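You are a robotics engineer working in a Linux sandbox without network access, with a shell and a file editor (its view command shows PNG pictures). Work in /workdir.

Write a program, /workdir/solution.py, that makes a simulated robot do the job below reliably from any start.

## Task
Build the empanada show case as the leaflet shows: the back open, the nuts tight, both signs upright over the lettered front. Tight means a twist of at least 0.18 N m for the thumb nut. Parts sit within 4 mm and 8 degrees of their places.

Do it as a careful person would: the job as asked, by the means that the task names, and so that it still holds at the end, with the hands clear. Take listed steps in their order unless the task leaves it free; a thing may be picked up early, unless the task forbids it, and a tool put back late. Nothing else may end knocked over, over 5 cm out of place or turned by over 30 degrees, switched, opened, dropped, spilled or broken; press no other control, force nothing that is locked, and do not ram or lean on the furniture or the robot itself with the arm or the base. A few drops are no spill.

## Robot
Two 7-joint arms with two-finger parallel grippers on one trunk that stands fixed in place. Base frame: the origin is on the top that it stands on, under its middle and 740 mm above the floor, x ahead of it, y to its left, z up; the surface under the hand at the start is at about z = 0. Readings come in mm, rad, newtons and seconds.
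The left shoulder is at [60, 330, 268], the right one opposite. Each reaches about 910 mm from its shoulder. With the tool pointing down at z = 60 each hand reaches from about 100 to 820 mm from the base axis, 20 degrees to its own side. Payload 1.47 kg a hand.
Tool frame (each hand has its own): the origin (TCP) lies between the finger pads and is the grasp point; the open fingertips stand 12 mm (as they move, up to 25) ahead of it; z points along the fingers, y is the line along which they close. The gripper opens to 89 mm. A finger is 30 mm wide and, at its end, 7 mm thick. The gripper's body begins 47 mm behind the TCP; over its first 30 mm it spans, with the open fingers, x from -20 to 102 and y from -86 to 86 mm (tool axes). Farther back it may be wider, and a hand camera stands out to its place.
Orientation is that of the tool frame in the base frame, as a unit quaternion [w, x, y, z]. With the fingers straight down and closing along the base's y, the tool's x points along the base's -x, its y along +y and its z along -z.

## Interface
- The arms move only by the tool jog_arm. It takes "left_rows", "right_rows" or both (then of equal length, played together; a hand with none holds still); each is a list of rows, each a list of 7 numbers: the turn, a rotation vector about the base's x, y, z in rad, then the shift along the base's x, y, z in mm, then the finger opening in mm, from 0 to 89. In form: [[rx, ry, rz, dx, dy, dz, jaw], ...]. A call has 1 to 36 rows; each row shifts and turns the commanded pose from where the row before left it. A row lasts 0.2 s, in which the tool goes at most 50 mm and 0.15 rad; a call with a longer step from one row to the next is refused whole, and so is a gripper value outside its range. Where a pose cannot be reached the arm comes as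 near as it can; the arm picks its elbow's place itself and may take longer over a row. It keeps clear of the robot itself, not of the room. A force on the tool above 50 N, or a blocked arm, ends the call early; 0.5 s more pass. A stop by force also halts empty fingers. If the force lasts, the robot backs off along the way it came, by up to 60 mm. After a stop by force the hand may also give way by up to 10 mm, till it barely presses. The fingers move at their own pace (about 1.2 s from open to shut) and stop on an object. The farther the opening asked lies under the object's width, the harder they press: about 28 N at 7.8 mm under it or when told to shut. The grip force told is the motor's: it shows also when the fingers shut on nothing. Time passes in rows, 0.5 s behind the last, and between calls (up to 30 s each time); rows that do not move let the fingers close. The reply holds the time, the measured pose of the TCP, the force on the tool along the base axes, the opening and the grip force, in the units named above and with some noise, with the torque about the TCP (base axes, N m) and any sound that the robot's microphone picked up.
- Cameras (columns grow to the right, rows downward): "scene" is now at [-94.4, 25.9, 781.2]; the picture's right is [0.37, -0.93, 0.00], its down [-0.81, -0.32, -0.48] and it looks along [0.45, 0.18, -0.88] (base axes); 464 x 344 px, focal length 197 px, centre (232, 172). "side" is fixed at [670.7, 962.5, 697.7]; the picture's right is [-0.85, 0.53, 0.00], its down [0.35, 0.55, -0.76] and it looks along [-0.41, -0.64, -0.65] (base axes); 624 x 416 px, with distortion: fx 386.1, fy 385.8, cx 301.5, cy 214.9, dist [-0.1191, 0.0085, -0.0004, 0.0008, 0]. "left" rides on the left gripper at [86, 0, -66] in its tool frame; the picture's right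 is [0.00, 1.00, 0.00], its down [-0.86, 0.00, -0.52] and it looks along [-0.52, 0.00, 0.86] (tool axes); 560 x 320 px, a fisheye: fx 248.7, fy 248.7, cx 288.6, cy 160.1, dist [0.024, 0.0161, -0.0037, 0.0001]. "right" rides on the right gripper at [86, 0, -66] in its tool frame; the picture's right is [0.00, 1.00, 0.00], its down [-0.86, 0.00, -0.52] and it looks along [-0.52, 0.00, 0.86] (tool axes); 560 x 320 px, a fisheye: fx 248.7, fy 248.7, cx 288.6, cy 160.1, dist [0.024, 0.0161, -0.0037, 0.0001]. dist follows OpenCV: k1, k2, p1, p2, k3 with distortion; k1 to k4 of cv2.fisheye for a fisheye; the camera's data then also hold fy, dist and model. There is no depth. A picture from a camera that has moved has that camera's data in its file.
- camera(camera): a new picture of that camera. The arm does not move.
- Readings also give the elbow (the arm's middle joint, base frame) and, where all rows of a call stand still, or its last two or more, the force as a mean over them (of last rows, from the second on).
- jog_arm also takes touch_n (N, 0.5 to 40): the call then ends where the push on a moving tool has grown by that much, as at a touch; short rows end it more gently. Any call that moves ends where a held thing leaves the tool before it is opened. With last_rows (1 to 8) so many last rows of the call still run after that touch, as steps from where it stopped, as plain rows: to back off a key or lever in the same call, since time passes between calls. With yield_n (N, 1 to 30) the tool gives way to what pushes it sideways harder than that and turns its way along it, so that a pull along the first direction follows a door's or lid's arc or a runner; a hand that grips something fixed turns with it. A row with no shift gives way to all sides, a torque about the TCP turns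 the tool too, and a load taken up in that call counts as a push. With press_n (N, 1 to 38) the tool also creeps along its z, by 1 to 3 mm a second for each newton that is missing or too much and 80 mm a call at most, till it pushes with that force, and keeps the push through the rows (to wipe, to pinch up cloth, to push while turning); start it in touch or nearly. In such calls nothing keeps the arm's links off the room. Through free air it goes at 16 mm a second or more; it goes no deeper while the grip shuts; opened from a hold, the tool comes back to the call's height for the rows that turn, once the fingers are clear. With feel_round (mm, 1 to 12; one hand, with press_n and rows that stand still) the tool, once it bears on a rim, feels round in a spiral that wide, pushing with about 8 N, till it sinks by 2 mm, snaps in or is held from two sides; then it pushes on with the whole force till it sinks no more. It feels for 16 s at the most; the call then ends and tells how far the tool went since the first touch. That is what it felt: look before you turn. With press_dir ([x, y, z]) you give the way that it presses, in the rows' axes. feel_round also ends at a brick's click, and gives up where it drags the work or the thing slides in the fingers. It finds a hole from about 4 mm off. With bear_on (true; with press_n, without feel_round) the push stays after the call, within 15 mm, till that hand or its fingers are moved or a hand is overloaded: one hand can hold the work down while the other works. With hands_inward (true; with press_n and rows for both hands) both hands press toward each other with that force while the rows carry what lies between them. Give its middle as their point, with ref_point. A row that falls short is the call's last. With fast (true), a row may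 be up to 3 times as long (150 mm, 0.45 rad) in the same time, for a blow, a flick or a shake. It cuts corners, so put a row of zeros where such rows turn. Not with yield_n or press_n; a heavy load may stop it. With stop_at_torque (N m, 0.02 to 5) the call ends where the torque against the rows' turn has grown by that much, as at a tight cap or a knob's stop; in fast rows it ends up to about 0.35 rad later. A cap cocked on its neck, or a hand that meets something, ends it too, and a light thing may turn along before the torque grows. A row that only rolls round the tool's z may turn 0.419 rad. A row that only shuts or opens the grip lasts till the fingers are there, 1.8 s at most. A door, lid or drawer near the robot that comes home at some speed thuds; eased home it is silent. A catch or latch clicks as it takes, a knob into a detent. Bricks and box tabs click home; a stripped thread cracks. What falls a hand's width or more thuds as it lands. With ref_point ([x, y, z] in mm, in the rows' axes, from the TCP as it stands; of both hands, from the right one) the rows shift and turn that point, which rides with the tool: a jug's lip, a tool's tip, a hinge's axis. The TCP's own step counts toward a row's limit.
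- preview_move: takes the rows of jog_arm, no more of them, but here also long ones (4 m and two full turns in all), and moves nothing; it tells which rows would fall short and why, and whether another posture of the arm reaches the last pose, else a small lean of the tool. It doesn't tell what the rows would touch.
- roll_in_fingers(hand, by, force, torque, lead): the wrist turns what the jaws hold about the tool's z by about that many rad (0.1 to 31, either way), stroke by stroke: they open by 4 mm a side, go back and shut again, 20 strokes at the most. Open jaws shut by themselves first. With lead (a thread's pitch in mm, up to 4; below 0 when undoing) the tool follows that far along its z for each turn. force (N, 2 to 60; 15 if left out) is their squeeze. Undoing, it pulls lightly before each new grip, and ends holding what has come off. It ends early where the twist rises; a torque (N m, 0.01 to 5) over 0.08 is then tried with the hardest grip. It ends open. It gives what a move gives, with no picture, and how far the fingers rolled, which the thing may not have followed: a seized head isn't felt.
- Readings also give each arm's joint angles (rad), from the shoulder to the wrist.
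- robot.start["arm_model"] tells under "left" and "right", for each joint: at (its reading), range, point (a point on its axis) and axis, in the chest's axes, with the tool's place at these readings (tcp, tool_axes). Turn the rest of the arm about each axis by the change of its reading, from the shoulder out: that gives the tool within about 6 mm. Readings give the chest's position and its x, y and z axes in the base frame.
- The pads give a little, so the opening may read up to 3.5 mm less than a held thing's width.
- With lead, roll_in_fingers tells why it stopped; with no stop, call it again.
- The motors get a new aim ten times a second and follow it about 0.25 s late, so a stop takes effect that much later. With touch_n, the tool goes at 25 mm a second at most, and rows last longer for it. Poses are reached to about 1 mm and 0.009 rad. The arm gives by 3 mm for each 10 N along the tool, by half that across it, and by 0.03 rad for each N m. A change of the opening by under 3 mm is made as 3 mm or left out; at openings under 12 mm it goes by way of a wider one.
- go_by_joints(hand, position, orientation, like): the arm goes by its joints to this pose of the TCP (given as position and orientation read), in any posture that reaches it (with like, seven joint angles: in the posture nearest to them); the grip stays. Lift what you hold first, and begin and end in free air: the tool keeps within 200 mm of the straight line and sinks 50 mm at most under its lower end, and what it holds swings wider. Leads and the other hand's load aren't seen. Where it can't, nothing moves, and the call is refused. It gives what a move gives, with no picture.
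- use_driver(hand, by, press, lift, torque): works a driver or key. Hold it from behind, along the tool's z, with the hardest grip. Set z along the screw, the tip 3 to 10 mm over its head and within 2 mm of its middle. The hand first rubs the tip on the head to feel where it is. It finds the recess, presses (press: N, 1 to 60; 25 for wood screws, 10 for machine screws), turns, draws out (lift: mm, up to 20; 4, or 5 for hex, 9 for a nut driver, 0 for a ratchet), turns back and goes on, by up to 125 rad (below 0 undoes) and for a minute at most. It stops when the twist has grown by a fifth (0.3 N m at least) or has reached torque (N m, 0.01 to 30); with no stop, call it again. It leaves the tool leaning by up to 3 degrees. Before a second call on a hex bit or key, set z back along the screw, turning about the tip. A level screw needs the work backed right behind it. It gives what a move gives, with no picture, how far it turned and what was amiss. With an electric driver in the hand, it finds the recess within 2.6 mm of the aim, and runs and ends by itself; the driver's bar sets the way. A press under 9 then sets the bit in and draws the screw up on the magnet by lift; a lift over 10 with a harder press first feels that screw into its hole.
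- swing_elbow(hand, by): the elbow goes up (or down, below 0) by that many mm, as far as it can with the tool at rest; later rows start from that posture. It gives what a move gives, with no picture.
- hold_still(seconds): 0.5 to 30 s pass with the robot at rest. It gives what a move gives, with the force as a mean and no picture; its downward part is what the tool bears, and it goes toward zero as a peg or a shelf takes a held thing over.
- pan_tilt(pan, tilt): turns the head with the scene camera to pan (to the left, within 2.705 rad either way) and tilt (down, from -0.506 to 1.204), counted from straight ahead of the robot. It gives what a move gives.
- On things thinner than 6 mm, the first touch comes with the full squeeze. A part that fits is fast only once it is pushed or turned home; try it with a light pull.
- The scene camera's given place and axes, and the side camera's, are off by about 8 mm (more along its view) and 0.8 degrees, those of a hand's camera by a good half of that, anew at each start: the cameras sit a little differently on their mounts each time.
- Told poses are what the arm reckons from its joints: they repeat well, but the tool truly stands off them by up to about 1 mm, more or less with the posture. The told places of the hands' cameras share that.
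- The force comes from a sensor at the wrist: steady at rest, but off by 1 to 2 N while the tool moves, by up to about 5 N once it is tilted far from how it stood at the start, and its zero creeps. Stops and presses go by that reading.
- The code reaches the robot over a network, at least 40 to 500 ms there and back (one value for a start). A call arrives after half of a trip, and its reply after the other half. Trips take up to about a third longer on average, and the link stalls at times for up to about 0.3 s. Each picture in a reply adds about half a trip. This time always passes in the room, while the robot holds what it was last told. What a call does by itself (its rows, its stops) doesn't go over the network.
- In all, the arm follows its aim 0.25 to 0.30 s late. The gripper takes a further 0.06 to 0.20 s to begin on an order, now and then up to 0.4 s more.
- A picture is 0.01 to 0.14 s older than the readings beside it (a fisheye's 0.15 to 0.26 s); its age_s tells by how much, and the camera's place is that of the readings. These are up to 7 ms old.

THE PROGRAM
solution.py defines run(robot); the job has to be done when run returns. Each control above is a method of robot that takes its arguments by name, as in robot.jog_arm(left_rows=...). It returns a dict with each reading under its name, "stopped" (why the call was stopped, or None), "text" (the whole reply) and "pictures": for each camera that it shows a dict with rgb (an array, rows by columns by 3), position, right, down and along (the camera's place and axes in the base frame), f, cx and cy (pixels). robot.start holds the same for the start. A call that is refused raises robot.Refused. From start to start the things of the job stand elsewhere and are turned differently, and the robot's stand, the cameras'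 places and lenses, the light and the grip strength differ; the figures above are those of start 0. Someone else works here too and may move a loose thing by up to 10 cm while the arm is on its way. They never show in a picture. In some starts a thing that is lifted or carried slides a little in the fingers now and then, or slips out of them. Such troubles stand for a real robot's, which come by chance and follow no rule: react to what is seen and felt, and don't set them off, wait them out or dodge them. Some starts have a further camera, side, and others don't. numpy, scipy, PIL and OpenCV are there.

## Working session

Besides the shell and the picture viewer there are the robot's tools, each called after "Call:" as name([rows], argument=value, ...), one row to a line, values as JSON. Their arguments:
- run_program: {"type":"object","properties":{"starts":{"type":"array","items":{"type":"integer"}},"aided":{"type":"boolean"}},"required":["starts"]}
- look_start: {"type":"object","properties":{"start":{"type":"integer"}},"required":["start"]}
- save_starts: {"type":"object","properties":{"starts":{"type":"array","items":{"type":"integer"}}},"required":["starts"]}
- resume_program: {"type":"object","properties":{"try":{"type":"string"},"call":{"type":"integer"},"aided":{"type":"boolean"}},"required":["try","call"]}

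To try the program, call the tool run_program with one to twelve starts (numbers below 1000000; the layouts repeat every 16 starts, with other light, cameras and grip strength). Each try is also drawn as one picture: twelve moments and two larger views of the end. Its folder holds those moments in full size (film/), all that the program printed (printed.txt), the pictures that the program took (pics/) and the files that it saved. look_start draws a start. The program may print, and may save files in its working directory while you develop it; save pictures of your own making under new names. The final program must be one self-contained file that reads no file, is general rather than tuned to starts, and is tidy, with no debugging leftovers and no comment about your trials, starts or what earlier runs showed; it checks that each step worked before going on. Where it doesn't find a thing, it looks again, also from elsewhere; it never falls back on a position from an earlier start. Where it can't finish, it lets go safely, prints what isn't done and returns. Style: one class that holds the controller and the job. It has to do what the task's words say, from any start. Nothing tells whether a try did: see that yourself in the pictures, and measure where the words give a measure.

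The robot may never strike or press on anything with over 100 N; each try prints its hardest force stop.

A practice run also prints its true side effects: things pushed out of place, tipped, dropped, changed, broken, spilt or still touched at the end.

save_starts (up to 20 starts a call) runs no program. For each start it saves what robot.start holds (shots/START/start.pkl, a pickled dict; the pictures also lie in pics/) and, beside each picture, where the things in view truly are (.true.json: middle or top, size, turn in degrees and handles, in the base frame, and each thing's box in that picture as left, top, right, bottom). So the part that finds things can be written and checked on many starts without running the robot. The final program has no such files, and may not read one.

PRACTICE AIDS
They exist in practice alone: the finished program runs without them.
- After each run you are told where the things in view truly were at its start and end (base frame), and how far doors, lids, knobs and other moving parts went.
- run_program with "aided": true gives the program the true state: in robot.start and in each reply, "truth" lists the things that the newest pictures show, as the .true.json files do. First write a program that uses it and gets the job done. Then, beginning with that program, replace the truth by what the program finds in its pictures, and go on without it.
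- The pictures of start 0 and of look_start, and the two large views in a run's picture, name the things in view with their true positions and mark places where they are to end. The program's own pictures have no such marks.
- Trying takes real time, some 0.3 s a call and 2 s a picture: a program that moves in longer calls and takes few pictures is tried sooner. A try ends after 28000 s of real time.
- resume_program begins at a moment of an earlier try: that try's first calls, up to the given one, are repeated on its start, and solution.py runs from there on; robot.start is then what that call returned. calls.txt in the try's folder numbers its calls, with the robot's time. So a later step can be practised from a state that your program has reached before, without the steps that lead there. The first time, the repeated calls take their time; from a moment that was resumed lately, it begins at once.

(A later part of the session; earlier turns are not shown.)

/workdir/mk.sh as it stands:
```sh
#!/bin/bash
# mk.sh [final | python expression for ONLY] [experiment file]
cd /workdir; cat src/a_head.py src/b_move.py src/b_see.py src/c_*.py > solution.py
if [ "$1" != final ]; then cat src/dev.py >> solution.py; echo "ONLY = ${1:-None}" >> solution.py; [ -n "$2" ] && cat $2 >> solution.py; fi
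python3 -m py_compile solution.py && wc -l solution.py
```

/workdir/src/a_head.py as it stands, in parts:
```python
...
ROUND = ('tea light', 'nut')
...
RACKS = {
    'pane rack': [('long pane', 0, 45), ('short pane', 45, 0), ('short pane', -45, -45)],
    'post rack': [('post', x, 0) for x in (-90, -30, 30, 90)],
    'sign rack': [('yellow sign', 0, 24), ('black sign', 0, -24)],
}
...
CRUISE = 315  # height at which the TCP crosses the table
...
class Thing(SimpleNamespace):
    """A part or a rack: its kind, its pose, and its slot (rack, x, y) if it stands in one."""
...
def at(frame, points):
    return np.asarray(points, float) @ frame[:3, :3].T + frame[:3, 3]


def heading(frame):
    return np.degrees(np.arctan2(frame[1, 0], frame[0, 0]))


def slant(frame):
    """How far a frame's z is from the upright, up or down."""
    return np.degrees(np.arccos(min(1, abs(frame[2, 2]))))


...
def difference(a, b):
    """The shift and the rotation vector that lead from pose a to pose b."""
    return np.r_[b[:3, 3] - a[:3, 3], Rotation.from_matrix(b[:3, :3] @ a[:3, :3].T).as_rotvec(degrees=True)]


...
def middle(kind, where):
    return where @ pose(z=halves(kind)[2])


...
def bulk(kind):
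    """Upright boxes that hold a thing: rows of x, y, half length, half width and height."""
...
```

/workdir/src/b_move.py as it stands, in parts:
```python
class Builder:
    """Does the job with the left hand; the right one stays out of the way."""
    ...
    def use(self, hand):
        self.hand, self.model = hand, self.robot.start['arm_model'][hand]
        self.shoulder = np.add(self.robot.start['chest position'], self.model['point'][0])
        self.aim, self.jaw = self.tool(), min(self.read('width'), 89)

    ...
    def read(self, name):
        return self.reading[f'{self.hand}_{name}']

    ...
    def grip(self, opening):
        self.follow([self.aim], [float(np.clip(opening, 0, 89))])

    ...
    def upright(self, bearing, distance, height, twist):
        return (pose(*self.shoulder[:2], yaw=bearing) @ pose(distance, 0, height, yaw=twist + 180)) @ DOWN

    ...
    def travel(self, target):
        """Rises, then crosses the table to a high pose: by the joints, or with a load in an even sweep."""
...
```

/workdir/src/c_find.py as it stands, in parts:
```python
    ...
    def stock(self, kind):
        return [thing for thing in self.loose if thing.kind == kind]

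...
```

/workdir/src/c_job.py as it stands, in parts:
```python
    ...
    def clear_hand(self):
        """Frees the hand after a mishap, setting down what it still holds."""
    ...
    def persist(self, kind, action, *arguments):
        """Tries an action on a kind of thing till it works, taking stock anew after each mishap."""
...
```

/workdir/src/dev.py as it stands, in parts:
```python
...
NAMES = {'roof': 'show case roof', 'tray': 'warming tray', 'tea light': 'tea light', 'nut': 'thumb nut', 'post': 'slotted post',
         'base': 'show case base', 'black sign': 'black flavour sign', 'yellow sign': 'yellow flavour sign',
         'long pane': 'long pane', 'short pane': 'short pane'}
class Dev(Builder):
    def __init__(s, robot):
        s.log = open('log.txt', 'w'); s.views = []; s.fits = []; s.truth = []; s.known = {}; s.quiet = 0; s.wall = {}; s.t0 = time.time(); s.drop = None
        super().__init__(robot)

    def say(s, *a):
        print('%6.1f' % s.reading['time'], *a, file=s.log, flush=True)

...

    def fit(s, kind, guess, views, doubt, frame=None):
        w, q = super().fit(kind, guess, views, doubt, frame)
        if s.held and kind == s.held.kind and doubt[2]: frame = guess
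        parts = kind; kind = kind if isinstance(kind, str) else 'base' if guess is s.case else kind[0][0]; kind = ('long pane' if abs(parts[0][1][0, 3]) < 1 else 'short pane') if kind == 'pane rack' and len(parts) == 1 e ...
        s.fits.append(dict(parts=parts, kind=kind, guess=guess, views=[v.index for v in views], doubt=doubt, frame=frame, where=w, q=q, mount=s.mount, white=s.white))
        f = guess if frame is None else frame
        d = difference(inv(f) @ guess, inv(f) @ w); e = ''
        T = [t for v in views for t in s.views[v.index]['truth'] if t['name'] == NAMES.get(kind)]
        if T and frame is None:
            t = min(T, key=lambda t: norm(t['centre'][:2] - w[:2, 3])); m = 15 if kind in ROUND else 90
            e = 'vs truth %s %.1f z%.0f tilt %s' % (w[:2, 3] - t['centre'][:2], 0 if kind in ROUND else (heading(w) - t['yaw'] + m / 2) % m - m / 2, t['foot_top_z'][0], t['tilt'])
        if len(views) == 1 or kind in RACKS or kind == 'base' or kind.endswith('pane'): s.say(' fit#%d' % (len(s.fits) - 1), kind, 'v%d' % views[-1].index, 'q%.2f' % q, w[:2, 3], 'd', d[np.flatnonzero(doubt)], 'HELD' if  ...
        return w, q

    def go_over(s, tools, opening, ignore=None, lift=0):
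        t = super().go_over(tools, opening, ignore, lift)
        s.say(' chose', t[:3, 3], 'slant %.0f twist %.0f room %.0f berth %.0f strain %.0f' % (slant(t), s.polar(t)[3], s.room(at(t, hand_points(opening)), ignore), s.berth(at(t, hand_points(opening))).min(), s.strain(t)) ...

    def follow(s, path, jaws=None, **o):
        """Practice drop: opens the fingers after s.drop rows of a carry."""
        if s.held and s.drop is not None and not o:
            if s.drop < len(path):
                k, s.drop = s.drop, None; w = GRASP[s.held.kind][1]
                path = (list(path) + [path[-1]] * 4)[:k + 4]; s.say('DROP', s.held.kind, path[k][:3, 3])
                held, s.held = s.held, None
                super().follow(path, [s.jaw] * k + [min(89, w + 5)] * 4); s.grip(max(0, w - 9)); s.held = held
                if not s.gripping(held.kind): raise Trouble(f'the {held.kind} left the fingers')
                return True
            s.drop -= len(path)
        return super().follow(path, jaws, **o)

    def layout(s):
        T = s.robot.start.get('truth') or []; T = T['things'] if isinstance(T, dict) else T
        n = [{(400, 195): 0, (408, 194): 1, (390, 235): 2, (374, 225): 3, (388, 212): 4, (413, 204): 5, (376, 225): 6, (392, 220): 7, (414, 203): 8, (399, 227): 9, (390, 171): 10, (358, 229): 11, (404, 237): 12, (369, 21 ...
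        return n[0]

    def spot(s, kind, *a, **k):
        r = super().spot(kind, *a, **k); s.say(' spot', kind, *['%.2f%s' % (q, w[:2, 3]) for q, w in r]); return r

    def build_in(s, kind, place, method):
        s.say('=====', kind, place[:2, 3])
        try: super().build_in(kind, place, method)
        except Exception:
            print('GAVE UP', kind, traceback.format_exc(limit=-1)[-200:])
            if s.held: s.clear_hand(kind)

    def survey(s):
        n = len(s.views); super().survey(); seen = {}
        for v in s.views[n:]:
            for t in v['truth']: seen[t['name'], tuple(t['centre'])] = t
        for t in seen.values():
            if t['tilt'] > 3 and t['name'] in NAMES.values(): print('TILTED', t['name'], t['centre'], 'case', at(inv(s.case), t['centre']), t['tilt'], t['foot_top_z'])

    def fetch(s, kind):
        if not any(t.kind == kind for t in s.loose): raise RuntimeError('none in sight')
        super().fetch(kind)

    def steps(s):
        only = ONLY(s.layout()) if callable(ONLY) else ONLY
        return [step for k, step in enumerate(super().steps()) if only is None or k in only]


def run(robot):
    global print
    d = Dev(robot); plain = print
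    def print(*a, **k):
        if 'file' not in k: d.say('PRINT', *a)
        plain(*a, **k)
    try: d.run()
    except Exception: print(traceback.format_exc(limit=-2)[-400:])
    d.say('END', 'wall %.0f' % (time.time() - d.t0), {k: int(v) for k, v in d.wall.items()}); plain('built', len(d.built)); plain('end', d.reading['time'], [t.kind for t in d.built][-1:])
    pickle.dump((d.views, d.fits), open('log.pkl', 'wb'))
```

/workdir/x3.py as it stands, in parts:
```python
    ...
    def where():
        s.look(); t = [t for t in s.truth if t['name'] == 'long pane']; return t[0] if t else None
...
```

```bash
cd /workdir && mkdir -p bak/030 && cp -r src bak/030/ && python3 - <<'E'
import re
p='src/dev.py'; s=open(p).read()
a=s.index('    def fit(s,'); b=s.index('    def go_over(s,')
s=s[:a]+'''    def fit(s, kind, guess, views, doubt, frame=None):
        w, q = super().fit(kind, guess, views, doubt, frame)
        if s.quiet: return w, q
        held = bool(s.held and kind == s.held.kind and doubt[2])
        parts = kind; kind = kind if isinstance(kind, str) else 'base' if guess is s.case else kind[0][0]; kind = ('long pane' if abs(parts[0][1][0, 3]) < 1 else 'short pane') if kind == 'pane rack' and len(parts) == 1 else kind
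        s.fits.append(dict(parts=parts, kind=kind, guess=guess, views=[v.index for v in views], doubt=doubt, frame=frame, held=held, where=w, q=q, mount=s.mount, white=s.white))
        f = guess if frame is None else frame
        d = difference(inv(f) @ guess, inv(f) @ w)
        if len(views) == 1 or kind in RACKS or kind == 'base' or kind.endswith('pane'): s.say(' fit#%d' % (len(s.fits) - 1), kind, 'v%d' % views[-1].index, 'q%.2f' % q, w[:2, 3], 'd', d[np.flatnonzero(doubt)], 'HELD' if held else s.versus(kind, w, views))
        return w, q

    def versus(s, kind, w, views):
        T = [t for v in views for t in s.views[v.index]['truth'] if t['name'] == NAMES.get(kind)]
        if not T: return ''
        c = at(w, [0, 0, max(b[4] for b in bulk(kind)) / 2 if kind != 'base' else 0])
        t = min(T, key=lambda t: norm(t['centre'] - c)); m = 15 if kind in ROUND else 90
        return 'vs truth %s %.1f z%.0f tilt %s/%.0f' % (c - t['centre'], 0 if kind in ROUND else (heading(w) - t['yaw'] + m / 2) % m - m / 2, t['foot_top_z'][0], t['tilt'], np.degrees(np.arccos(np.clip(w[2, 2], -1, 1))))

    def fit_any(s, kind, rough, views):
        s.quiet += 1; w, q = super().fit_any(kind, rough, views); s.quiet -= 1
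        s.fits.append(dict(parts=kind, kind=kind, guess=rough, views=[v.index for v in views], doubt=None, frame=None, held=False, where=w, q=q, mount=s.mount, white=s.white))
        s.anys.append((q, len(s.fits) - 1, w, views)); return w, q

    def rummage(s, kind, views, area, count, spacing):
        t0 = time.time(); r = super().rummage(kind, views, area, count, spacing)
        s.states.append(dict(kind=kind, views=[v.index for v in views], area=area, loose=list(s.loose), built=list(s.built), case=s.case, mount=s.mount, white=s.white))
        s.say(' rummage#%d' % (len(s.states) - 1), kind, 'v%d+%d' % (views[0].index, len(views)) if views else 'NO VIEWS', '%.0fs' % (time.time() - t0), *['%.2f%s' % (q, middle(kind, w)[:3, 3]) for q, w in r[:3]]); return r

    def seek(s, kind, place):
        s.say(' seek', kind, place[:3, 3]); s.anys = []; super().seek(kind, place)
        for q, k, w, views in sorted(s.anys, key=lambda a: -a[0])[:2]: s.say('  any#%d' % k, 'q%.2f' % q, middle(kind, w)[:3, 3], s.versus(kind, w, views))
        for t in s.stock(kind):
            if not t.slot: s.say('  stock', kind, middle(kind, t.where)[:3, 3], 'z axis', t.where[:3, 2], s.versus(kind, t.where, s.anys[0][3]) if s.anys else '')

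'''+s[b:]
a=s.index('    def follow(s,'); b=s.index('    def spot(s,')
s=s[:a]+'''    def follow(s, path, jaws=None, **o):
        """Practice drop: opens the fingers after s.drop rows of a carry."""
        if s.held and s.drop is not None and not o:
            if s.drop < len(path):
                k, s.drop = s.drop, None; w = s.width
                path = (list(path) + [path[-1]] * 4)[:k + 4]; s.say('DROP', s.held.kind, path[k][:3, 3])
                held, s.held = s.held, None
                super().follow(path, [s.jaw] * k + [min(89, w + 5)] * 4); s.held = held; s.grip(max(0, w - 9))
                return True
            s.drop -= len(path)
        return super().follow(path, jaws, **o)

    def layout(s):
        T = s.robot.start.get('truth') or []; T = T['things'] if isinstance(T, dict) else T
        L = [(400, 195), (408, 194), (390, 235), (374, 225), (388, 212), (413, 204), (376, 225), (392, 220), (414, 203), (399, 227), (390, 171), (358, 229), (404, 237), (369, 212), (396, 210), (399, 220)]
        return [int(norm(np.add(L, 0.5) - t['centre'][:2], axis=1).argmin()) for t in T if t['name'] == 'show case base'][0]

'''+s[b:]
a=s.index('    def build_in(s,'); b=s.index('    def steps(s)')
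s=s[:a]+'''    def build_in(s, kind, place, method):
        s.say('=====', kind, place[:2, 3])
        try: super().build_in(kind, place, method)
        except Exception as e:
            print('GAVE UP', kind, '' if isinstance(e, Trouble) else traceback.format_exc(limit=-2)[-400:]); s.drop = None
            with suppress(Exception): s.clear_hand()

    def survey(s, wanted):
        n = len(s.views); s.say(' survey', wanted, 'v%d' % n); super().survey(wanted); seen = {}
        for v in s.views[n:]:
            for t in v['truth']: seen[t['name'], tuple(t['centre'])] = t
        for t in seen.values():
            if t['tilt'] > 3 and t['name'] in NAMES.values(): s.say('TILTED', t['name'], t['centre'], 'case', at(inv(s.case), t['centre']), t['tilt'], t['foot_top_z'])
        if len(s.built): s.say(' stock', *['%s%s%s' % (t.kind, '*' * bool(t.astray), '' if t.slot else t.where[:2, 3].round()) for t in s.loose if t.kind not in RACKS])

    def take(s, thing):
        s.say(' take', thing.kind, thing.where[:3, 3], 'slant %.0f' % slant(thing.where), thing.slot or ''); super().take(thing)

    def scoop(s, thing):
        s.say(' scoop', thing.kind, thing.where[:3, 3], 'slant %.0f' % slant(thing.where)); super().scoop(thing)

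    def stand(s):
        s.say(' stand', s.held.kind); super().stand()

'''+s[b:]
s=s.replace("s.drop = None\n        super().__init__","s.drop = None; s.states = []; s.anys = []\n        super().__init__")
s=s.replace("pickle.dump((d.views, d.fits), open('log.pkl', 'wb'))","""flat = lambda things: [(t.kind, t.where, t.slot) for t in things]
    pickle.dump((d.views, d.fits), open('log.pkl', 'wb')); pickle.dump([dict(x, loose=flat(x['loose']), built=flat(x['built'])) for x in d.states], open('states.pkl', 'wb'))""")
s=s.replace("loose=list(s.loose), built=list(s.built)","loose=[Thing(t.kind, t.where, t.slot) for t in s.loose], built=list(s.built)")
open(p,'w').write(s)
E
cat > x6.py <<'E'

def job(s):
    s.use('right'); s.travel(s.upright(-65, 470, CRUISE + 85, 35)); s.use('left')
    steps = list(Builder.steps(s)); n = s.layout(); rng = np.random.default_rng(n + 100)
    def go(k, lo=None, hi=None):
        if s.reading['time'] > 1150: return
        s.drop = lo and int(rng.integers(lo, hi)); s.build_in(*steps[k]); s.drop = None
    if n in (0, 4, 8):
        go(3, 8, 30); go(4, 8, 30); go(5, 8, 34); go(6, 8, 34)
    elif n in (2, 6, 10):
        go(0, 8, 26)
        for k in (3, 4, 5, 6, 10): go(k)
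        go(15, 8, 26); go(16, 8, 26); go(11, 8, 26)
    else:
        if n in (3, 7): s.survey('nut'); s.persist('nut', s.free_nuts)
        for k in (2, 3, 4, 5, 6): go(k)
        go(7, 6, 26); go(8, 6, 30); go(9, 6, 30)
Dev.run = job
E
./mk.sh None x6.py; cat off.py
```

```text
1683 solution.py
import os; os.environ["OPENBLAS_NUM_THREADS"]="1"
import sys,time; sys.path.insert(0,'/workdir')
exec(''.join(open('/workdir/src/%s.py'%n).read() for n in ('a_head','b_move','b_see','c_find','c_hand','c_job')))
from data import *
from eng import save
np.set_printoptions(precision=2,suppress=True,linewidth=220)
START=pickle.load(open('/workdir/shots/0/start.pkl','rb'))
def mk(): return Builder(SimpleNamespace(start=START))
def dv(s,p):
    T=pose(*p['tool'][0]); T[:3,:3]=p['tool'][1]; return s.develop(p,T,p['width'])
def six(T): return np.r_[T[:3,3],np.degrees(Rotation.from_matrix(T[:3,:3]).as_rotvec())]
def xyw(T): return np.r_[T[:2,3],heading(T)]
def draw(s,v,items,sc=2,crop=None):
    im=cv2.resize(np.clip(v.rgb*(0.7+0.4*v.free[...,None]),0,255).astype(np.uint8),None,fx=sc,fy=sc,interpolation=cv2.INTER_CUBIC); c=np.array(im.shape[1::-1])/2
    for kind,T in items:
        p=s.probe(v,kind,T,2)
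        if not len(p.points): continue
        o,f=s.peaks(p); c=((p.pixels.min(0)+p.pixels.max(0))/2+.5)*sc
        for u,oo,ff in zip(p.pixels,o,f): cv2.circle(im,tuple(int(round(a)) for a in (u+.5)*sc-.5),1,(0,255,0) if ff and abs(oo)<1 else (255,0,255),-1)
    if crop: im=cv2.getRectSubPix(im,(crop,crop),tuple(map(float,c)))
    return im[::-1,::-1].copy()
class Run:
    def __init__(r,d):
        r.d=glob.glob('/workdir/runs/'+d)[0]; r.views,r.fits=pickle.load(open(r.d+'/log.pkl','rb')); r.s=mk(); r.s.mount=r.fits[-1]['mount']; r.s.white=r.fits[-1]['white']
    def view(r,i,mask=False):
        m=r.views[i]; v=r.s.develop(dict(m['lens'],rgb=cv2.imread(r.d+'/v%03d.png'%i)[:,:,::-1]),m['tool'],m['width']); v.index=i
        if mask and m['held']: r.s.mask_held(v,*m['held'])
        return v
    def refit(r,k,**o):
        f={**r.fits[k],**o}; return r.s.fit(f.get('parts',f['kind']),f['guess'],[r.view(i,f['frame'] is None) for i in f['views']],f['doubt'],f['frame'])
    def show(r,k,sc=2,crop=None,again=False,which=-1):
        f=r.fits[k]; w,q=r.refit(k) if again else (f['where'],f['q'])
        im=draw(r.s,r.view(f['views'][which],f['frame'] is None),[(f.get('parts',f['kind']),w)],sc,crop); cv2.putText(im,'%s #%d %s %.2f'%(r.d.split('start')[1],k,f['kind'],q),(4,14),0,.5,(0,255,255),1); return im
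def terr(r,f,w):
    from types import SimpleNamespace as N
    NAMES = {'roof': 'show case roof', 'tray': 'warming tray', 'tea light': 'tea light', 'nut': 'thumb nut', 'post': 'slotted post','base': 'show case base', 'black sign': 'black flavour sign', 'yellow sign': 'yellow flavour sign','long pane': 'long pane', 'short pane': 'short pane'}
    T=[t for i in f['views'] for t in r.views[i]['truth'] if t['name']==NAMES.get(f['kind'])]
    if not T: return None
    t=min(T,key=lambda t:norm(t['centre'][:2]-w[:2,3])); return np.r_[w[:2,3]-t['centre'][:2],(heading(w)-t['yaw']+45)%90-45]
def resid(r,k,w=None):
    f=r.fits[k]; w=r.refit(k)[0] if w is None else w; out=[]
    for i in f['views']:
        p=r.s.probe(r.view(i,f['frame'] is None),f.get('parts',f['kind']),w,3); o,fo=r.s.peaks(p)
        if len(o): out.append(np.c_[at(inv(w),p.points),o,fo,p.contrast.max(1),norm(p.points-p.view.told[:3,3],axis=1)/250])
    return np.vstack(out)
```

Call:
run_program(starts=[64,68,72,66,70,74,65,67,69,71,73,75], aided=true)

```text
start 64: the program ran to its end; ended at 904 s after 466 calls; force stops 0; side effects: none; picture: runs/030_start64/film.png
truly, at the start (base frame, mm): show case base middle [400.0, 195.0, 84.0], turned -93.0 degrees; tea light middle [331.0, 29.0, 8.0], turned -100.0 degrees; tea light middle [449.0, 29.0, 8.0], turned -87.0 degrees; warming tray middle [391.0, -110.0, 10.0], turned -112.0 degrees; slotted post middle [130.0, -38.0, 68.0], turned -79.0 degrees; slotted post middle [141.0, -97.0, 68.0], turned -79.0 degrees; slotted post middle [152.0, -156.0, 68.0], turned -79.0 degrees; slotted post middle [164.0, -215.0, 68.0], turned -79.0 degrees; long pane middle [208.0, 504.0, 67.0], turned -121.0 degrees; short pane middle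 [146.0, 488.0, 67.0], turned -121.0 degrees; short pane middle [154.0, 589.0, 67.0], turned -121.0 degrees; show case roof middle [456.0, 511.0, 17.0], turned -103.0 degrees; black flavour sign middle [189.0, 78.0, 30.0], turned -63.0 degrees; yellow flavour sign middle [232.0, 100.0, 30.0], turned -63.0 degrees; thumb nut middle [102.0, 246.0, 7.0], turned -112.0 degrees; thumb nut middle [252.0, 221.0, 7.0], turned -89.0 degrees
truly, at the end (base frame, mm): show case base middle [400.0, 195.0, 84.0], turned -93.0 degrees; tea light middle [331.0, 29.0, 8.0], turned -100.0 degrees; tea light middle [449.0, 29.0, 8.0], turned -87.0 degrees; warming tray middle [391.0, -110.0, 10.0], turned -112.0 degrees; slotted post middle [333.0, 97.0, 87.0], turned -3.0 degrees; slotted post middle [456.0, 89.0, 87.0], turned -93.0 degrees; slotted post middle [344.0, 299.0, 87.0], turned -93.0 degrees; slotted post middle [467.0, 293.0, 87.0], turned -3.0 degrees; long pane middle [208.0, 504.0, 67.0], turned -121.0 degrees; short pane middle [146.0, 488.0, 67.0], turned -121.0 degrees; short pane middle [154.0, 589.0, 67.0], turned -121.0 degrees; show case roof middle [456.0, 511.0, 17.0], turned -103.0 degrees; black flavour sign middle [189.0, 78.0, 30.0], turned -63.0 degrees; yellow flavour sign middle [232.0, 100.0, 30.0], turned -63.0 degrees; thumb nut middle [102.0, 246.0, 7.0], turned -112.0 degrees; thumb nut middle [252.0, 221.0, 7.0], turned -89.0 degrees
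post: the post left the fingers
post: the fingers met something at the post
post: the post left the fingers
built 4
end 903.7 ['post']

start 68: the program ran to its end; ended at 559 s after 307 calls; force stops 0; side effects: none; picture: runs/030_start68/film.png
truly, at the start (base frame, mm): show case base middle [388.0, 212.0, 84.0], turned -80.0 degrees; tea light middle [274.0, 28.0, 8.0], turned -95.0 degrees; tea light middle [468.0, 32.0, 8.0], turned -98.0 degrees; warming tray middle [364.0, -116.0, 10.0], turned -96.0 degrees; slotted post middle [195.0, -62.0, 68.0], turned -75.0 degrees; slotted post middle [210.0, -120.0, 68.0], turned -75.0 degrees; slotted post middle [225.0, -178.0, 68.0], turned -75.0 degrees; slotted post middle [240.0, -236.0, 68.0], turned -75.0 degrees; long pane middle [195.0, 554.0, 67.0], turned -64.0 degrees; short pane middle [174.0, 494.0, 67.0], turned -64.0 degrees; short pane middle [94.0, 554.0, 67.0], turned -64.0 degrees; show case roof middle [501.0, 510.0, 17.0], turned -119.0 degrees; black flavour sign middle [134.0, 104.0, 30.0], turned -79.0 degrees; yellow flavour sign middle [181.0, 113.0, 30.0], turned -79.0 degrees; thumb nut middle [237.0, 314.0, 7.0], turned -78.0 degrees; thumb nut middle [181.0, 366.0, 7.0], turned -85.0 degrees
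truly, at the end (base frame, mm): 
post: the post left the fingers
post: the post left the fingers
built 4
end 558.7 ['post']

start 72: the program ran to its end; ended at 654 s after 362 calls; force stops 0; side effects: none; picture: runs/030_start72/film.png
truly, at the start (base frame, mm): show case base middle [414.0, 203.0, 84.0], turned -92.0 degrees; tea light middle [299.0, 2.0, 8.0], turned -80.0 degrees; tea light middle [398.0, 35.0, 8.0], turned -62.0 degrees; warming tray middle [385.0, -123.0, 10.0], turned -109.0 degrees; slotted post middle [123.0, -12.0, 68.0], turned -58.0 degrees; slotted post middle [154.0, -63.0, 68.0], turned -58.0 degrees; slotted post middle [186.0, -114.0, 68.0], turned -58.0 degrees; slotted post middle [218.0, -165.0, 68.0], turned -58.0 degrees; long pane middle [254.0, 542.0, 67.0], turned -97.0 degrees; short pane middle [203.0, 503.0, 67.0], turned -97.0 degrees; short pane middle [170.0, 597.0, 67.0], turned -97.0 degrees; show case roof middle [454.0, 499.0, 17.0], turned -91.0 degrees; black flavour sign middle [180.0, 91.0, 30.0], turned -83.0 degrees; yellow flavour sign middle [227.0, 97.0, 30.0], turned -83.0 degrees; thumb nut middle [267.0, 228.0, 7.0], turned -79.0 degrees; thumb nut middle [229.0, 304.0, 7.0], turned -60.0 degrees
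truly, at the end (base frame, mm): show case base middle [414.0, 203.0, 84.0], turned -92.0 degrees; tea light middle [299.0, 2.0, 8.0], turned -80.0 degrees; tea light middle [398.0, 35.0, 8.0], turned -62.0 degrees; warming tray middle [385.0, -123.0, 10.0], turned -109.0 degrees; slotted post middle [348.0, 104.0, 87.0], turned -2.0 degrees; slotted post middle [472.0, 98.0, 87.0], turned -92.0 degrees; slotted post middle [479.0, 302.0, 87.0], turned 87.0 degrees; slotted post middle [356.0, 307.0, 87.0], turned 88.0 degrees; long pane middle [254.0, 542.0, 67.0], turned -97.0 degrees; short pane middle [203.0, 503.0, 67.0], turned -97.0 degrees; short pane middle [170.0, 597.0, 67.0], turned -97.0 degrees; show case roof middle [454.0, 499.0, 17.0], turned -91.0 degrees; black flavour sign middle [180.0, 91.0, 30.0], turned -83.0 degrees; yellow flavour sign middle [227.0, 97.0, 30.0], turned -83.0 degrees; thumb nut middle [267.0, 227.0, 7.0], turned -80.0 degrees; thumb nut middle [229.0, 304.0, 7.0], turned -60.0 degrees
post: the post left the fingers
post: the post left the fingers
post: the post left the fingers
built 4
end 653.4 ['post']

start 66: the program did not end by itself; ended at 631 s after 380 calls; force stops 0; side effects: none; picture: runs/030_start66/film.png
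truly, at the start (base frame, mm): show case base middle [390.0, 235.0, 84.0], turned -84.0 degrees; tea light middle [250.0, 164.0, 8.0], turned -72.0 degrees; tea light middle [263.0, 29.0, 8.0], turned -104.0 degrees; warming tray middle [375.0, -147.0, 10.0], turned -57.0 degrees; slotted post middle [189.0, -9.0, 68.0], turned -93.0 degrees; slotted post middle [187.0, -69.0, 68.0], turned -93.0 degrees; slotted post middle [184.0, -129.0, 68.0], turned -93.0 degrees; slotted post middle [181.0, -189.0, 68.0], turned -93.0 degrees; long pane middle [241.0, 539.0, 67.0], turned -108.0 degrees; short pane middle [184.0, 510.0, 67.0], turned -108.0 degrees; short pane middle [168.0, 609.0, 67.0], turned -108.0 degrees; show case roof middle [444.0, 520.0, 17.0], turned -97.0 degrees; black flavour sign middle [133.0, 99.0, 30.0], turned -78.0 degrees; yellow flavour sign middle [179.0, 109.0, 30.0], turned -78.0 degrees; thumb nut middle [94.0, 250.0, 7.0], turned -89.0 degrees; thumb nut middle [256.0, 362.0, 7.0], turned -75.0 degrees
truly, at the end (base frame, mm): show case base middle [390.0, 235.0, 84.0], turned -84.0 degrees; tea light middle [321.0, 200.0, 35.0], turned -52.0 degrees; tea light middle [388.0, 264.0, 35.0], turned -24.0 degrees; warming tray middle [375.0, -147.0, 10.0], turned -57.0 degrees; slotted post middle [340.0, 126.0, 87.0], turned -84.0 degrees; slotted post middle [462.0, 140.0, 87.0], turned -84.0 degrees; slotted post middle [441.0, 342.0, 87.0], turned -84.0 degrees; slotted post middle [318.0, 330.0, 87.0], turned 6.0 degrees; long pane middle [241.0, 539.0, 67.0], turned -108.0 degrees; short pane middle [184.0, 510.0, 67.0], turned -108.0 degrees; short pane middle [168.0, 609.0, 67.0], turned -108.0 degrees; show case roof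 middle [390.0, 234.0, 164.0], turned -84.0 degrees; black flavour sign middle [159.0, -9.0, 10.0], turned 100.0 degrees; yellow flavour sign middle [178.0, 109.0, 30.0], turned -78.0 degrees; thumb nut middle [94.0, 250.0, 7.0], turned -89.0 degrees; thumb nut middle [256.0, 362.0, 7.0], turned -75.0 degrees
tea light: the tea light left the fingers
black sign: the black sign left the fingers

start 70: the program ran to its end; ended at 2726 s after 1051 calls; force stops 0; side effects: none; picture: runs/030_start70/film.png
truly, at the start (base frame, mm): show case base middle [376.0, 225.0, 84.0], turned -81.0 degrees; tea light middle [317.0, 41.0, 8.0], turned -80.0 degrees; tea light middle [443.0, 31.0, 8.0], turned -82.0 degrees; warming tray middle [291.0, -137.0, 10.0], turned -97.0 degrees; slotted post middle [119.0, 19.0, 68.0], turned -93.0 degrees; slotted post middle [116.0, -41.0, 68.0], turned -93.0 degrees; slotted post middle [113.0, -101.0, 68.0], turned -93.0 degrees; slotted post middle [109.0, -161.0, 68.0], turned -93.0 degrees; long pane middle [254.0, 547.0, 67.0], turned -79.0 degrees; short pane middle [218.0, 495.0, 67.0], turned -79.0 degrees; short pane middle [157.0, 575.0, 67.0], turned -79.0 degrees; show case roof middle [423.0, 542.0, 17.0], turned -70.0 degrees; black flavour sign middle [182.0, 61.0, 30.0], turned -84.0 degrees; yellow flavour sign middle [229.0, 66.0, 30.0], turned -84.0 degrees; thumb nut middle [170.0, 375.0, 7.0], turned -75.0 degrees; thumb nut middle [221.0, 301.0, 7.0], turned -99.0 degrees
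truly, at the end (base frame, mm): show case base middle [376.0, 225.0, 84.0], turned -81.0 degrees; tea light middle [371.0, 253.0, 35.0], turned -35.0 degrees; tea light middle [443.0, 31.0, 8.0], turned -82.0 degrees; warming tray middle [291.0, -137.0, 10.0], turned -97.0 degrees; slotted post middle [330.0, 115.0, 87.0], turned -80.0 degrees; slotted post middle [452.0, 133.0, 87.0], turned -81.0 degrees; slotted post middle [422.0, 335.0, 87.0], turned 9.0 degrees; slotted post middle [299.0, 317.0, 87.0], turned 9.0 degrees; long pane middle [254.0, 547.0, 67.0], turned -79.0 degrees; short pane middle [218.0, 495.0, 67.0], turned -79.0 degrees; short pane middle [157.0, 575.0, 67.0], turned -79.0 degrees; show case roof middle [374.0, 226.0, 164.0], turned -82.0 degrees; black flavour sign middle [317.0, 260.0, 177.0], turned -81.0 degrees; yellow flavour sign middle [329.0, 178.0, 177.0], turned -82.0 degrees; thumb nut middle [170.0, 375.0, 7.0], turned -75.0 degrees; thumb nut middle [221.0, 301.0, 7.0], turned -99.0 degrees
tea light: the tea light left the fingers
black sign: the black sign found no way in
yellow sign: the yellow sign left the fingers
nut: the nut left the fingers
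nut: the fingers missed the nut
nut: the nut never came tight
nut: the nut found no way in
nut: the nut found no way in
nut: the nut found no way in
nut: the nut would not go in
nut: the nut never came tight
nut: the nut never came tight
GAVE UP nut 
built 8
end 2726.3 ['yellow sign']

start 74: the program ran to its end; ended at 1288 s after 729 calls; force stops 0; side effects: none; picture: runs/030_start74/film.png
truly, at the start (base frame, mm): show case base middle [390.0, 171.0, 84.0], turned -101.0 degrees; tea light middle [270.0, -39.0, 8.0], turned -85.0 degrees; tea light middle [339.0, -7.0, 8.0], turned -66.0 degrees; warming tray middle [421.0, -172.0, 10.0], turned -63.0 degrees; slotted post middle [166.0, -83.0, 68.0], turned -123.0 degrees; slotted post middle [133.0, -133.0, 68.0], turned -123.0 degrees; slotted post middle [100.0, -183.0, 68.0], turned -123.0 degrees; slotted post middle [68.0, -233.0, 68.0], turned -123.0 degrees; long pane middle [250.0, 479.0, 67.0], turned -88.0 degrees; short pane middle [207.0, 432.0, 67.0], turned -88.0 degrees; short pane middle [159.0, 521.0, 67.0], turned -88.0 degrees; show case roof middle [439.0, 464.0, 17.0], turned -61.0 degrees; black flavour sign middle [168.0, 60.0, 30.0], turned -109.0 degrees; yellow flavour sign middle [214.0, 45.0, 30.0], turned -109.0 degrees; thumb nut middle [251.0, 265.0, 7.0], turned -94.0 degrees; thumb nut middle [178.0, 289.0, 7.0], turned -111.0 degrees
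truly, at the end (base frame, mm): show case base middle [390.0, 171.0, 84.0], turned -101.0 degrees; tea light middle [270.0, -39.0, 8.0], turned -85.0 degrees; tea light middle [396.0, 199.0, 35.0], turned -180.0 degrees; warming tray middle [421.0, -172.0, 10.0], turned -63.0 degrees; slotted post middle [310.0, 82.0, 87.0], turned -101.0 degrees; slotted post middle [432.0, 59.0, 87.0], turned -101.0 degrees; slotted post middle [470.0, 259.0, 87.0], turned -101.0 degrees; slotted post middle [348.0, 282.0, 87.0], turned -101.0 degrees; long pane middle [250.0, 479.0, 67.0], turned -88.0 degrees; short pane middle [207.0, 432.0, 67.0], turned -88.0 degrees; short pane middle [159.0, 521.0, 67.0], turned -88.0 degrees; show case roof middle [389.0, 170.0, 164.0], turned -101.0 degrees; black flavour sign middle [346.0, 221.0, 177.0], turned -101.0 degrees; yellow flavour sign middle [330.0, 140.0, 177.0], turned 79.0 degrees; thumb nut middle [227.0, 92.0, 11.0], turned -143.0 degrees; thumb nut middle [178.0, 289.0, 7.0], turned -111.0 degrees
tea light: the tea light left the fingers
roof: the roof is not where it was
black sign: the black sign left the fingers
yellow sign: the yellow sign left the fingers
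nut: the nut left the fingers
built 9
end 1288.3 ['nut']

start 65: the program ran to its end; ended at 1151 s after 548 calls; force stops 0; side effects: none; picture: runs/030_start65/film.png
truly, at the start (base frame, mm): show case base middle [408.0, 194.0, 84.0], turned -88.0 degrees; tea light middle [199.0, 137.0, 8.0], turned -112.0 degrees; tea light middle [381.0, 16.0, 8.0], turned -93.0 degrees; warming tray middle [361.0, -121.0, 10.0], turned -92.0 degrees; slotted post middle [89.0, 91.0, 68.0], turned -90.0 degrees; slotted post middle [89.0, 31.0, 68.0], turned -90.0 degrees; slotted post middle [89.0, -29.0, 68.0], turned -90.0 degrees; slotted post middle [89.0, -89.0, 68.0], turned -90.0 degrees; long pane middle [233.0, 557.0, 67.0], turned -69.0 degrees; short pane middle [207.0, 499.0, 67.0], turned -69.0 degrees; short pane middle [133.0, 566.0, 67.0], turned -69.0 degrees; show case roof middle [448.0, 516.0, 17.0], turned -124.0 degrees; black flavour sign middle [192.0, 32.0, 30.0], turned -113.0 degrees; yellow flavour sign middle [237.0, 13.0, 30.0], turned -113.0 degrees; thumb nut middle [205.0, 353.0, 7.0], turned -90.0 degrees; thumb nut middle [160.0, 291.0, 7.0], turned -99.0 degrees
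truly, at the end (base frame, mm): show case base middle [408.0, 194.0, 84.0], turned -88.0 degrees; tea light middle [199.0, 137.0, 8.0], turned -112.0 degrees; tea light middle [381.0, 16.0, 8.0], turned -93.0 degrees; warming tray middle [409.0, 192.0, 63.0], turned -88.0 degrees; slotted post middle [349.0, 90.0, 87.0], turned -88.0 degrees; slotted post middle [473.0, 94.0, 87.0], turned 2.0 degrees; slotted post middle [467.0, 297.0, 87.0], turned 2.0 degrees; slotted post middle [343.0, 294.0, 87.0], turned 1.0 degrees; long pane middle [346.0, 193.0, 86.0], turned 92.0 degrees; short pane middle [318.0, 540.0, 13.0], turned -71.0 degrees; short pane middle [134.0, 567.0, 67.0], turned -69.0 degrees; show case roof middle [448.0, 516.0, 17.0], turned -124.0 degrees; black flavour sign middle [192.0, 32.0, 30.0], turned -113.0 degrees; yellow flavour sign middle [237.0, 13.0, 30.0], turned -113.0 degrees; thumb nut middle [205.0, 353.0, 7.0], turned -90.0 degrees; thumb nut middle [160.0, 291.0, 7.0], turned -99.0 degrees
short pane: the short pane left the fingers
short pane: the fingers missed the short pane
short pane: the hand finds no way to the short pane
short pane: the hand finds no way to the short pane
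short pane: the hand finds no way to the short pane
short pane: the hand finds no way to the short pane
GAVE UP short pane 
short pane: the hand finds no way to the short pane
short pane: the hand finds no way to the short pane
short pane: the hand finds no way to the short pane
short pane: the hand finds no way to the short pane
short pane: the hand finds no way to the short pane
short pane: the hand finds no way to the short pane
GAVE UP short pane 
long pane: the long pane left the fingers
long pane: the fingers met something at the long pane
long pane: the fingers missed the long pane
built 6
end 1150.3 ['long pane']

start 67: the program ran to its end; ended at 494 s after 455 calls; force stops 0; side effects: none; picture: runs/030_start67/film.png
truly, at the start (base frame, mm): show case base middle [374.0, 225.0, 84.0], turned -81.0 degrees; tea light middle [297.0, 13.0, 8.0], turned -105.0 degrees; tea light middle [426.0, 59.0, 8.0], turned -94.0 degrees; warming tray middle [394.0, -77.0, 10.0], turned -86.0 degrees; slotted post middle [217.0, -14.0, 68.0], turned -88.0 degrees; slotted post middle [219.0, -74.0, 68.0], turned -88.0 degrees; slotted post middle [220.0, -134.0, 68.0], turned -88.0 degrees; slotted post middle [222.0, -194.0, 68.0], turned -88.0 degrees; long pane middle [221.0, 528.0, 67.0], turned -99.0 degrees; short pane middle [169.0, 490.0, 67.0], turned -99.0 degrees; short pane middle [139.0, 586.0, 67.0], turned -99.0 degrees; show case roof middle [425.0, 509.0, 17.0], turned -105.0 degrees; black flavour sign middle [130.0, 95.0, 30.0], turned -67.0 degrees; yellow flavour sign middle [174.0, 114.0, 30.0], turned -67.0 degrees; thumb nut middle [135.0, 270.0, 7.0], turned -103.0 degrees; thumb nut middle [157.0, 322.0, 7.0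], turned -100.0 degrees
truly, at the end (base frame, mm): show case base middle [374.0, 225.0, 84.0], turned -81.0 degrees; tea light middle [297.0, 13.0, 8.0], turned -105.0 degrees; tea light middle [426.0, 59.0, 8.0], turned -94.0 degrees; warming tray middle [394.0, -77.0, 10.0], turned -86.0 degrees; slotted post middle [217.0, -14.0, 68.0], turned -88.0 degrees; slotted post middle [219.0, -74.0, 68.0], turned -88.0 degrees; slotted post middle [220.0, -134.0, 68.0], turned -88.0 degrees; slotted post middle [222.0, -194.0, 68.0], turned -88.0 degrees; long pane middle [221.0, 528.0, 67.0], turned -99.0 degrees; short pane middle [169.0, 490.0, 67.0], turned -99.0 degrees; short pane middle [139.0, 586.0, 67.0], turned -99.0 degrees; show case roof middle [425.0, 509.0, 17.0], turned -105.0 degrees; black flavour sign middle [130.0, 95.0, 30.0], turned -67.0 degrees; yellow flavour sign middle [174.0, 114.0, 30.0], turned -67.0 degrees; thumb nut middle [135.0, 270.0, 7.0], turned -103.0 degrees; thumb nut middle [157.0, 322.0, 7.0], turned -100.0 degrees
nut: the hand finds no way to the nut
nut: the hand finds no way to the nut
nut: the hand finds no way to the nut
nut: the hand finds no way to the nut
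nut: the hand finds no way to the nut
nut: the hand finds no way to the nut
Traceback (most recent call last):
  File "solution.py", line 1680, in job
    if n in (3, 7): s.survey('nut'); s.persist('nut', s.free_nuts)
                                     ~~~~~~~~~^^^^^^^^^^^^^^^^^^^^
  File "solution.py", line 1479, in persist
    raise Trouble(f'the {kind} is not in place')
<run_path>.Trouble: the nut is not in place

built 0
end 465.2 []

start 69: the program ran to its end; ended at 1224 s after 694 calls; force stops 0; side effects: none; picture: runs/030_start69/film.png
truly, at the start (base frame, mm): show case base middle [413.0, 204.0, 84.0], turned -93.0 degrees; tea light middle [310.0, -16.0, 8.0], turned -100.0 degrees; tea light middle [425.0, 9.0, 8.0], turned -87.0 degrees; warming tray middle [421.0, -125.0, 10.0], turned -89.0 degrees; slotted post middle [221.0, -33.0, 68.0], turned -106.0 degrees; slotted post middle [204.0, -90.0, 68.0], turned -106.0 degrees; slotted post middle [188.0, -148.0, 68.0], turned -106.0 degrees; slotted post middle [171.0, -206.0, 68.0], turned -106.0 degrees; long pane middle [251.0, 569.0, 67.0], turned -70.0 degrees; short pane middle [224.0, 512.0, 67.0], turned -70.0 degrees; short pane middle [151.0, 581.0, 67.0], turned -70.0 degrees; show case roof middle [449.0, 522.0, 17.0], turned -70.0 degrees; black flavour sign middle [165.0, 70.0, 30.0], turned -105.0 degrees; yellow flavour sign middle [212.0, 57.0, 30.0], turned -105.0 degrees; thumb nut middle [194.0, 358.0, 7.0], turned -111.0 degrees; thumb nut middle [279.0, 335.0, 7.0], turned -103.0 degrees
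truly, at the end (base frame, mm): show case base middle [413.0, 204.0, 84.0], turned -93.0 degrees; tea light middle [310.0, -16.0, 8.0], turned -100.0 degrees; tea light middle [425.0, 9.0, 8.0], turned -87.0 degrees; warming tray middle [412.0, 203.0, 63.0], turned -94.0 degrees; slotted post middle [345.0, 105.0, 87.0], turned -93.0 degrees; slotted post middle [469.0, 98.0, 87.0], turned -94.0 degrees; slotted post middle [481.0, 301.0, 87.0], turned -90.0 degrees; slotted post middle [358.0, 308.0, 87.0], turned 172.0 degrees; long pane middle [351.0, 206.0, 86.0], turned -93.0 degrees; short pane middle [419.0, 303.0, 86.0], turned 177.0 degrees; short pane middle [407.0, 102.0, 86.0], turned -3.0 degrees; show case roof middle [456.0, 524.0, 17.0], turned -70.0 degrees; black flavour sign middle [165.0, 70.0, 30.0], turned -105.0 degrees; yellow flavour sign middle [212.0, 57.0, 30.0], turned -105.0 degrees; thumb nut middle [194.0, 358.0, 7.0], turned -111.0 degrees; thumb nut middle [279.0, 335.0, 7.0], turned -103.0 degrees
post: the post left the fingers
short pane: the short pane left the fingers
short pane: the short pane left the fingers
short pane: the fingers missed the short pane
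long pane: the pane found no slot
long pane: the pane found no slot
long pane: the pane found no slot
long pane: the long pane would not go in
built 8
end 1223.3 ['long pane']

start 71: the program ran to its end; ended at 1389 s after 764 calls; force stops 0; side effects: sc pane0 is still touched; picture: runs/030_start71/film.png
truly, at the start (base frame, mm): show case base middle [392.0, 220.0, 84.0], turned -80.0 degrees; tea light middle [326.0, -6.0, 8.0], turned -98.0 degrees; tea light middle [420.0, 23.0, 8.0], turned -78.0 degrees; warming tray middle [425.0, -137.0, 10.0], turned -80.0 degrees; slotted post middle [128.0, -20.0, 68.0], turned -93.0 degrees; slotted post middle [125.0, -80.0, 68.0], turned -93.0 degrees; slotted post middle [121.0, -140.0, 68.0], turned -93.0 degrees; slotted post middle [118.0, -200.0, 68.0], turned -93.0 degrees; long pane middle [217.0, 520.0, 67.0], turned -81.0 degrees; short pane middle [179.0, 468.0, 67.0], turned -81.0 degrees; short pane middle [120.0, 550.0, 67.0], turned -81.0 degrees; show case roof middle [471.0, 535.0, 17.0], turned -73.0 degrees; black flavour sign middle [196.0, 71.0, 30.0], turned -87.0 degrees; yellow flavour sign middle [244.0, 74.0, 30.0], turned -87.0 degrees; thumb nut middle [175.0, 358.0, 7.0], turned -86.0 degrees; thumb nut middle [313.0, 387.0, 7.0], turned -122.0 degrees
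truly, at the end (base frame, mm): show case base middle [393.0, 221.0, 84.0], turned -81.0 degrees; tea light middle [326.0, -6.0, 8.0], turned -98.0 degrees; tea light middle [420.0, 23.0, 8.0], turned -78.0 degrees; warming tray middle [396.0, 220.0, 63.0], turned -81.0 degrees; slotted post middle [348.0, 109.0, 87.0], turned -81.0 degrees; slotted post middle [471.0, 130.0, 87.0], turned -80.0 degrees; slotted post middle [438.0, 331.0, 87.0], turned -83.0 degrees; slotted post middle [317.0, 311.0, 87.0], turned 16.0 degrees; long pane middle [223.0, 475.0, 95.0], turned 112.0 degrees; short pane middle [409.0, 119.0, 86.0], turned 9.0 degrees; short pane middle [480.0, 785.0, 2.0], turned -59.0 degrees; show case roof middle [471.0, 535.0, 17.0], turned -73.0 degrees; black flavour sign middle [196.0, 71.0, 30.0], turned -87.0 degrees; yellow flavour sign middle [244.0, 74.0, 30.0], turned -87.0 degrees; thumb nut middle [240.0, -150.0, 7.0], turned 4.0 degrees; thumb nut middle [313.0, 387.0, 7.0], turned -122.0 degrees
post: the post would not go home
short pane: the short pane left the fingers
short pane: the short pane left the fingers
long pane: the pane found no slot
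long pane: the pane found no slot
long pane: the pane found no slot
long pane: the long pane would not go in
long pane: the long pane found no way in
long pane: the long pane found no way in
long pane: the long pane found no way in
long pane: the long pane found no way in
long pane: the long pane found no way in
GAVE UP long pane 
built 7
end 1389.0 ['short pane']

start 73: the program ran to its end; ended at 744 s after 425 calls; force stops 0; side effects: none; picture: runs/030_start73/film.png
truly, at the start (base frame, mm): show case base middle [399.0, 226.0, 84.0], turned -100.0 degrees; tea light middle [288.0, 12.0, 8.0], turned -91.0 degrees; tea light middle [471.0, 15.0, 8.0], turned -75.0 degrees; warming tray middle [416.0, -127.0, 10.0], turned -59.0 degrees; slotted post middle [176.0, -55.0, 68.0], turned -78.0 degrees; slotted post middle [188.0, -114.0, 68.0], turned -78.0 degrees; slotted post middle [200.0, -173.0, 68.0], turned -78.0 degrees; slotted post middle [212.0, -231.0, 68.0], turned -78.0 degrees; long pane middle [234.0, 547.0, 67.0], turned -65.0 degrees; short pane middle [212.0, 487.0, 67.0], turned -65.0 degrees; short pane middle [133.0, 551.0, 67.0], turned -65.0 degrees; show case roof middle [443.0, 542.0, 17.0], turned -96.0 degrees; black flavour sign middle [184.0, 102.0, 30.0], turned -85.0 degrees; yellow flavour sign middle [232.0, 106.0, 30.0], turned -85.0 degrees; thumb nut middle [258.0, 307.0, 7.0], turned -60.0 degrees; thumb nut middle [128.0, 250.0, 7.0], turned -74.0 degrees
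truly, at the end (base frame, mm): show case base middle [399.0, 226.0, 84.0], turned -100.0 degrees; tea light middle [288.0, 12.0, 8.0], turned -91.0 degrees; tea light middle [471.0, 15.0, 8.0], turned -75.0 degrees; warming tray middle [398.0, 226.0, 63.0], turned -100.0 degrees; slotted post middle [322.0, 137.0, 87.0], turned -13.0 degrees; slotted post middle [444.0, 115.0, 87.0], turned -100.0 degrees; slotted post middle [477.0, 316.0, 87.0], turned 80.0 degrees; slotted post middle [355.0, 338.0, 87.0], turned -9.0 degrees; long pane middle [339.0, 238.0, 86.0], turned 81.0 degrees; short pane middle [353.0, 430.0, 12.0], turned -97.0 degrees; short pane middle [132.0, 551.0, 67.0], turned -66.0 degrees; show case roof middle [443.0, 542.0, 17.0], turned -96.0 degrees; black flavour sign middle [184.0, 102.0, 30.0], turned -85.0 degrees; yellow flavour sign middle [232.0, 106.0, 30.0], turned -85.0 degrees; thumb nut middle [258.0, 307.0, 7.0], turned -60.0 degrees; thumb nut middle [128.0, 250.0, 7.0], turned -74.0 degrees
short pane: the short pane left the fingers
short pane: the fingers missed the short pane
short pane: the hand finds no way to the short pane
short pane: the hand finds no way to the short pane
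short pane: the hand finds no way to the short pane
short pane: the hand finds no way to the short pane
GAVE UP short pane 
short pane: the hand finds no way to the short pane
short pane: the hand finds no way to the short pane
short pane: the hand finds no way to the short pane
short pane: the hand finds no way to the short pane
short pane: the hand finds no way to the short pane
short pane: the hand finds no way to the short pane
GAVE UP short pane 
long pane: the long pane left the fingers
built 6
end 744.4 ['long pane']

start 75: the program ran to its end; ended at 1132 s after 607 calls; force stops 0; side effects: none; picture: runs/030_start75/film.png
truly, at the start (base frame, mm): show case base middle [358.0, 229.0, 84.0], turned -88.0 degrees; tea light middle [271.0, 40.0, 8.0], turned -80.0 degrees; tea light middle [355.0, 36.0, 8.0], turned -94.0 degrees; warming tray middle [342.0, -82.0, 10.0], turned -102.0 degrees; slotted post middle [210.0, -76.0, 68.0], turned -125.0 degrees; slotted post middle [176.0, -125.0, 68.0], turned -125.0 degrees; slotted post middle [142.0, -175.0, 68.0], turned -125.0 degrees; slotted post middle [108.0, -224.0, 68.0], turned -125.0 degrees; long pane middle [201.0, 524.0, 67.0], turned -99.0 degrees; short pane middle [150.0, 487.0, 67.0], turned -99.0 degrees; short pane middle [118.0, 582.0, 67.0], turned -99.0 degrees; show case roof middle [459.0, 507.0, 17.0], turned -93.0 degrees; black flavour sign middle [141.0, 74.0, 30.0], turned -128.0 degrees; yellow flavour sign middle [179.0, 45.0, 30.0], turned -128.0 degrees; thumb nut middle [62.0, 245.0, 7.0], turned -99.0 degrees; thumb nut middle [197.0, 300.0, 7.0], turned -88.0 degrees
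truly, at the end (base frame, mm): show case base middle [358.0, 229.0, 84.0], turned -88.0 degrees; tea light middle [271.0, 40.0, 8.0], turned -80.0 degrees; tea light middle [355.0, 36.0, 8.0], turned -94.0 degrees; warming tray middle [358.0, 228.0, 63.0], turned -89.0 degrees; slotted post middle [299.0, 125.0, 87.0], turned -88.0 degrees; slotted post middle [423.0, 129.0, 87.0], turned -87.0 degrees; slotted post middle [417.0, 332.0, 87.0], turned -86.0 degrees; slotted post middle [294.0, 328.0, 87.0], turned -87.0 degrees; long pane middle [296.0, 227.0, 86.0], turned -89.0 degrees; short pane middle [355.0, 330.0, 86.0], turned -179.0 degrees; short pane middle [362.0, 126.0, 86.0], turned -179.0 degrees; show case roof middle [459.0, 507.0, 17.0], turned -93.0 degrees; black flavour sign middle [141.0, 74.0, 30.0], turned -128.0 degrees; yellow flavour sign middle [179.0, 45.0, 30.0], turned -128.0 degrees; thumb nut middle [62.0, 245.0, 7.0], turned -99.0 degrees; thumb nut middle [197.0, 300.0, 7.0], turned -88.0 degrees
short pane: the short pane left the fingers
short pane: the short pane left the fingers
long pane: the pane found no slot
long pane: the long pane would not go home
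long pane: the long pane would not go home
long pane: the long pane would not go in
long pane: the long pane found no way in
built 8
end 1131.4 ['long pane']
```

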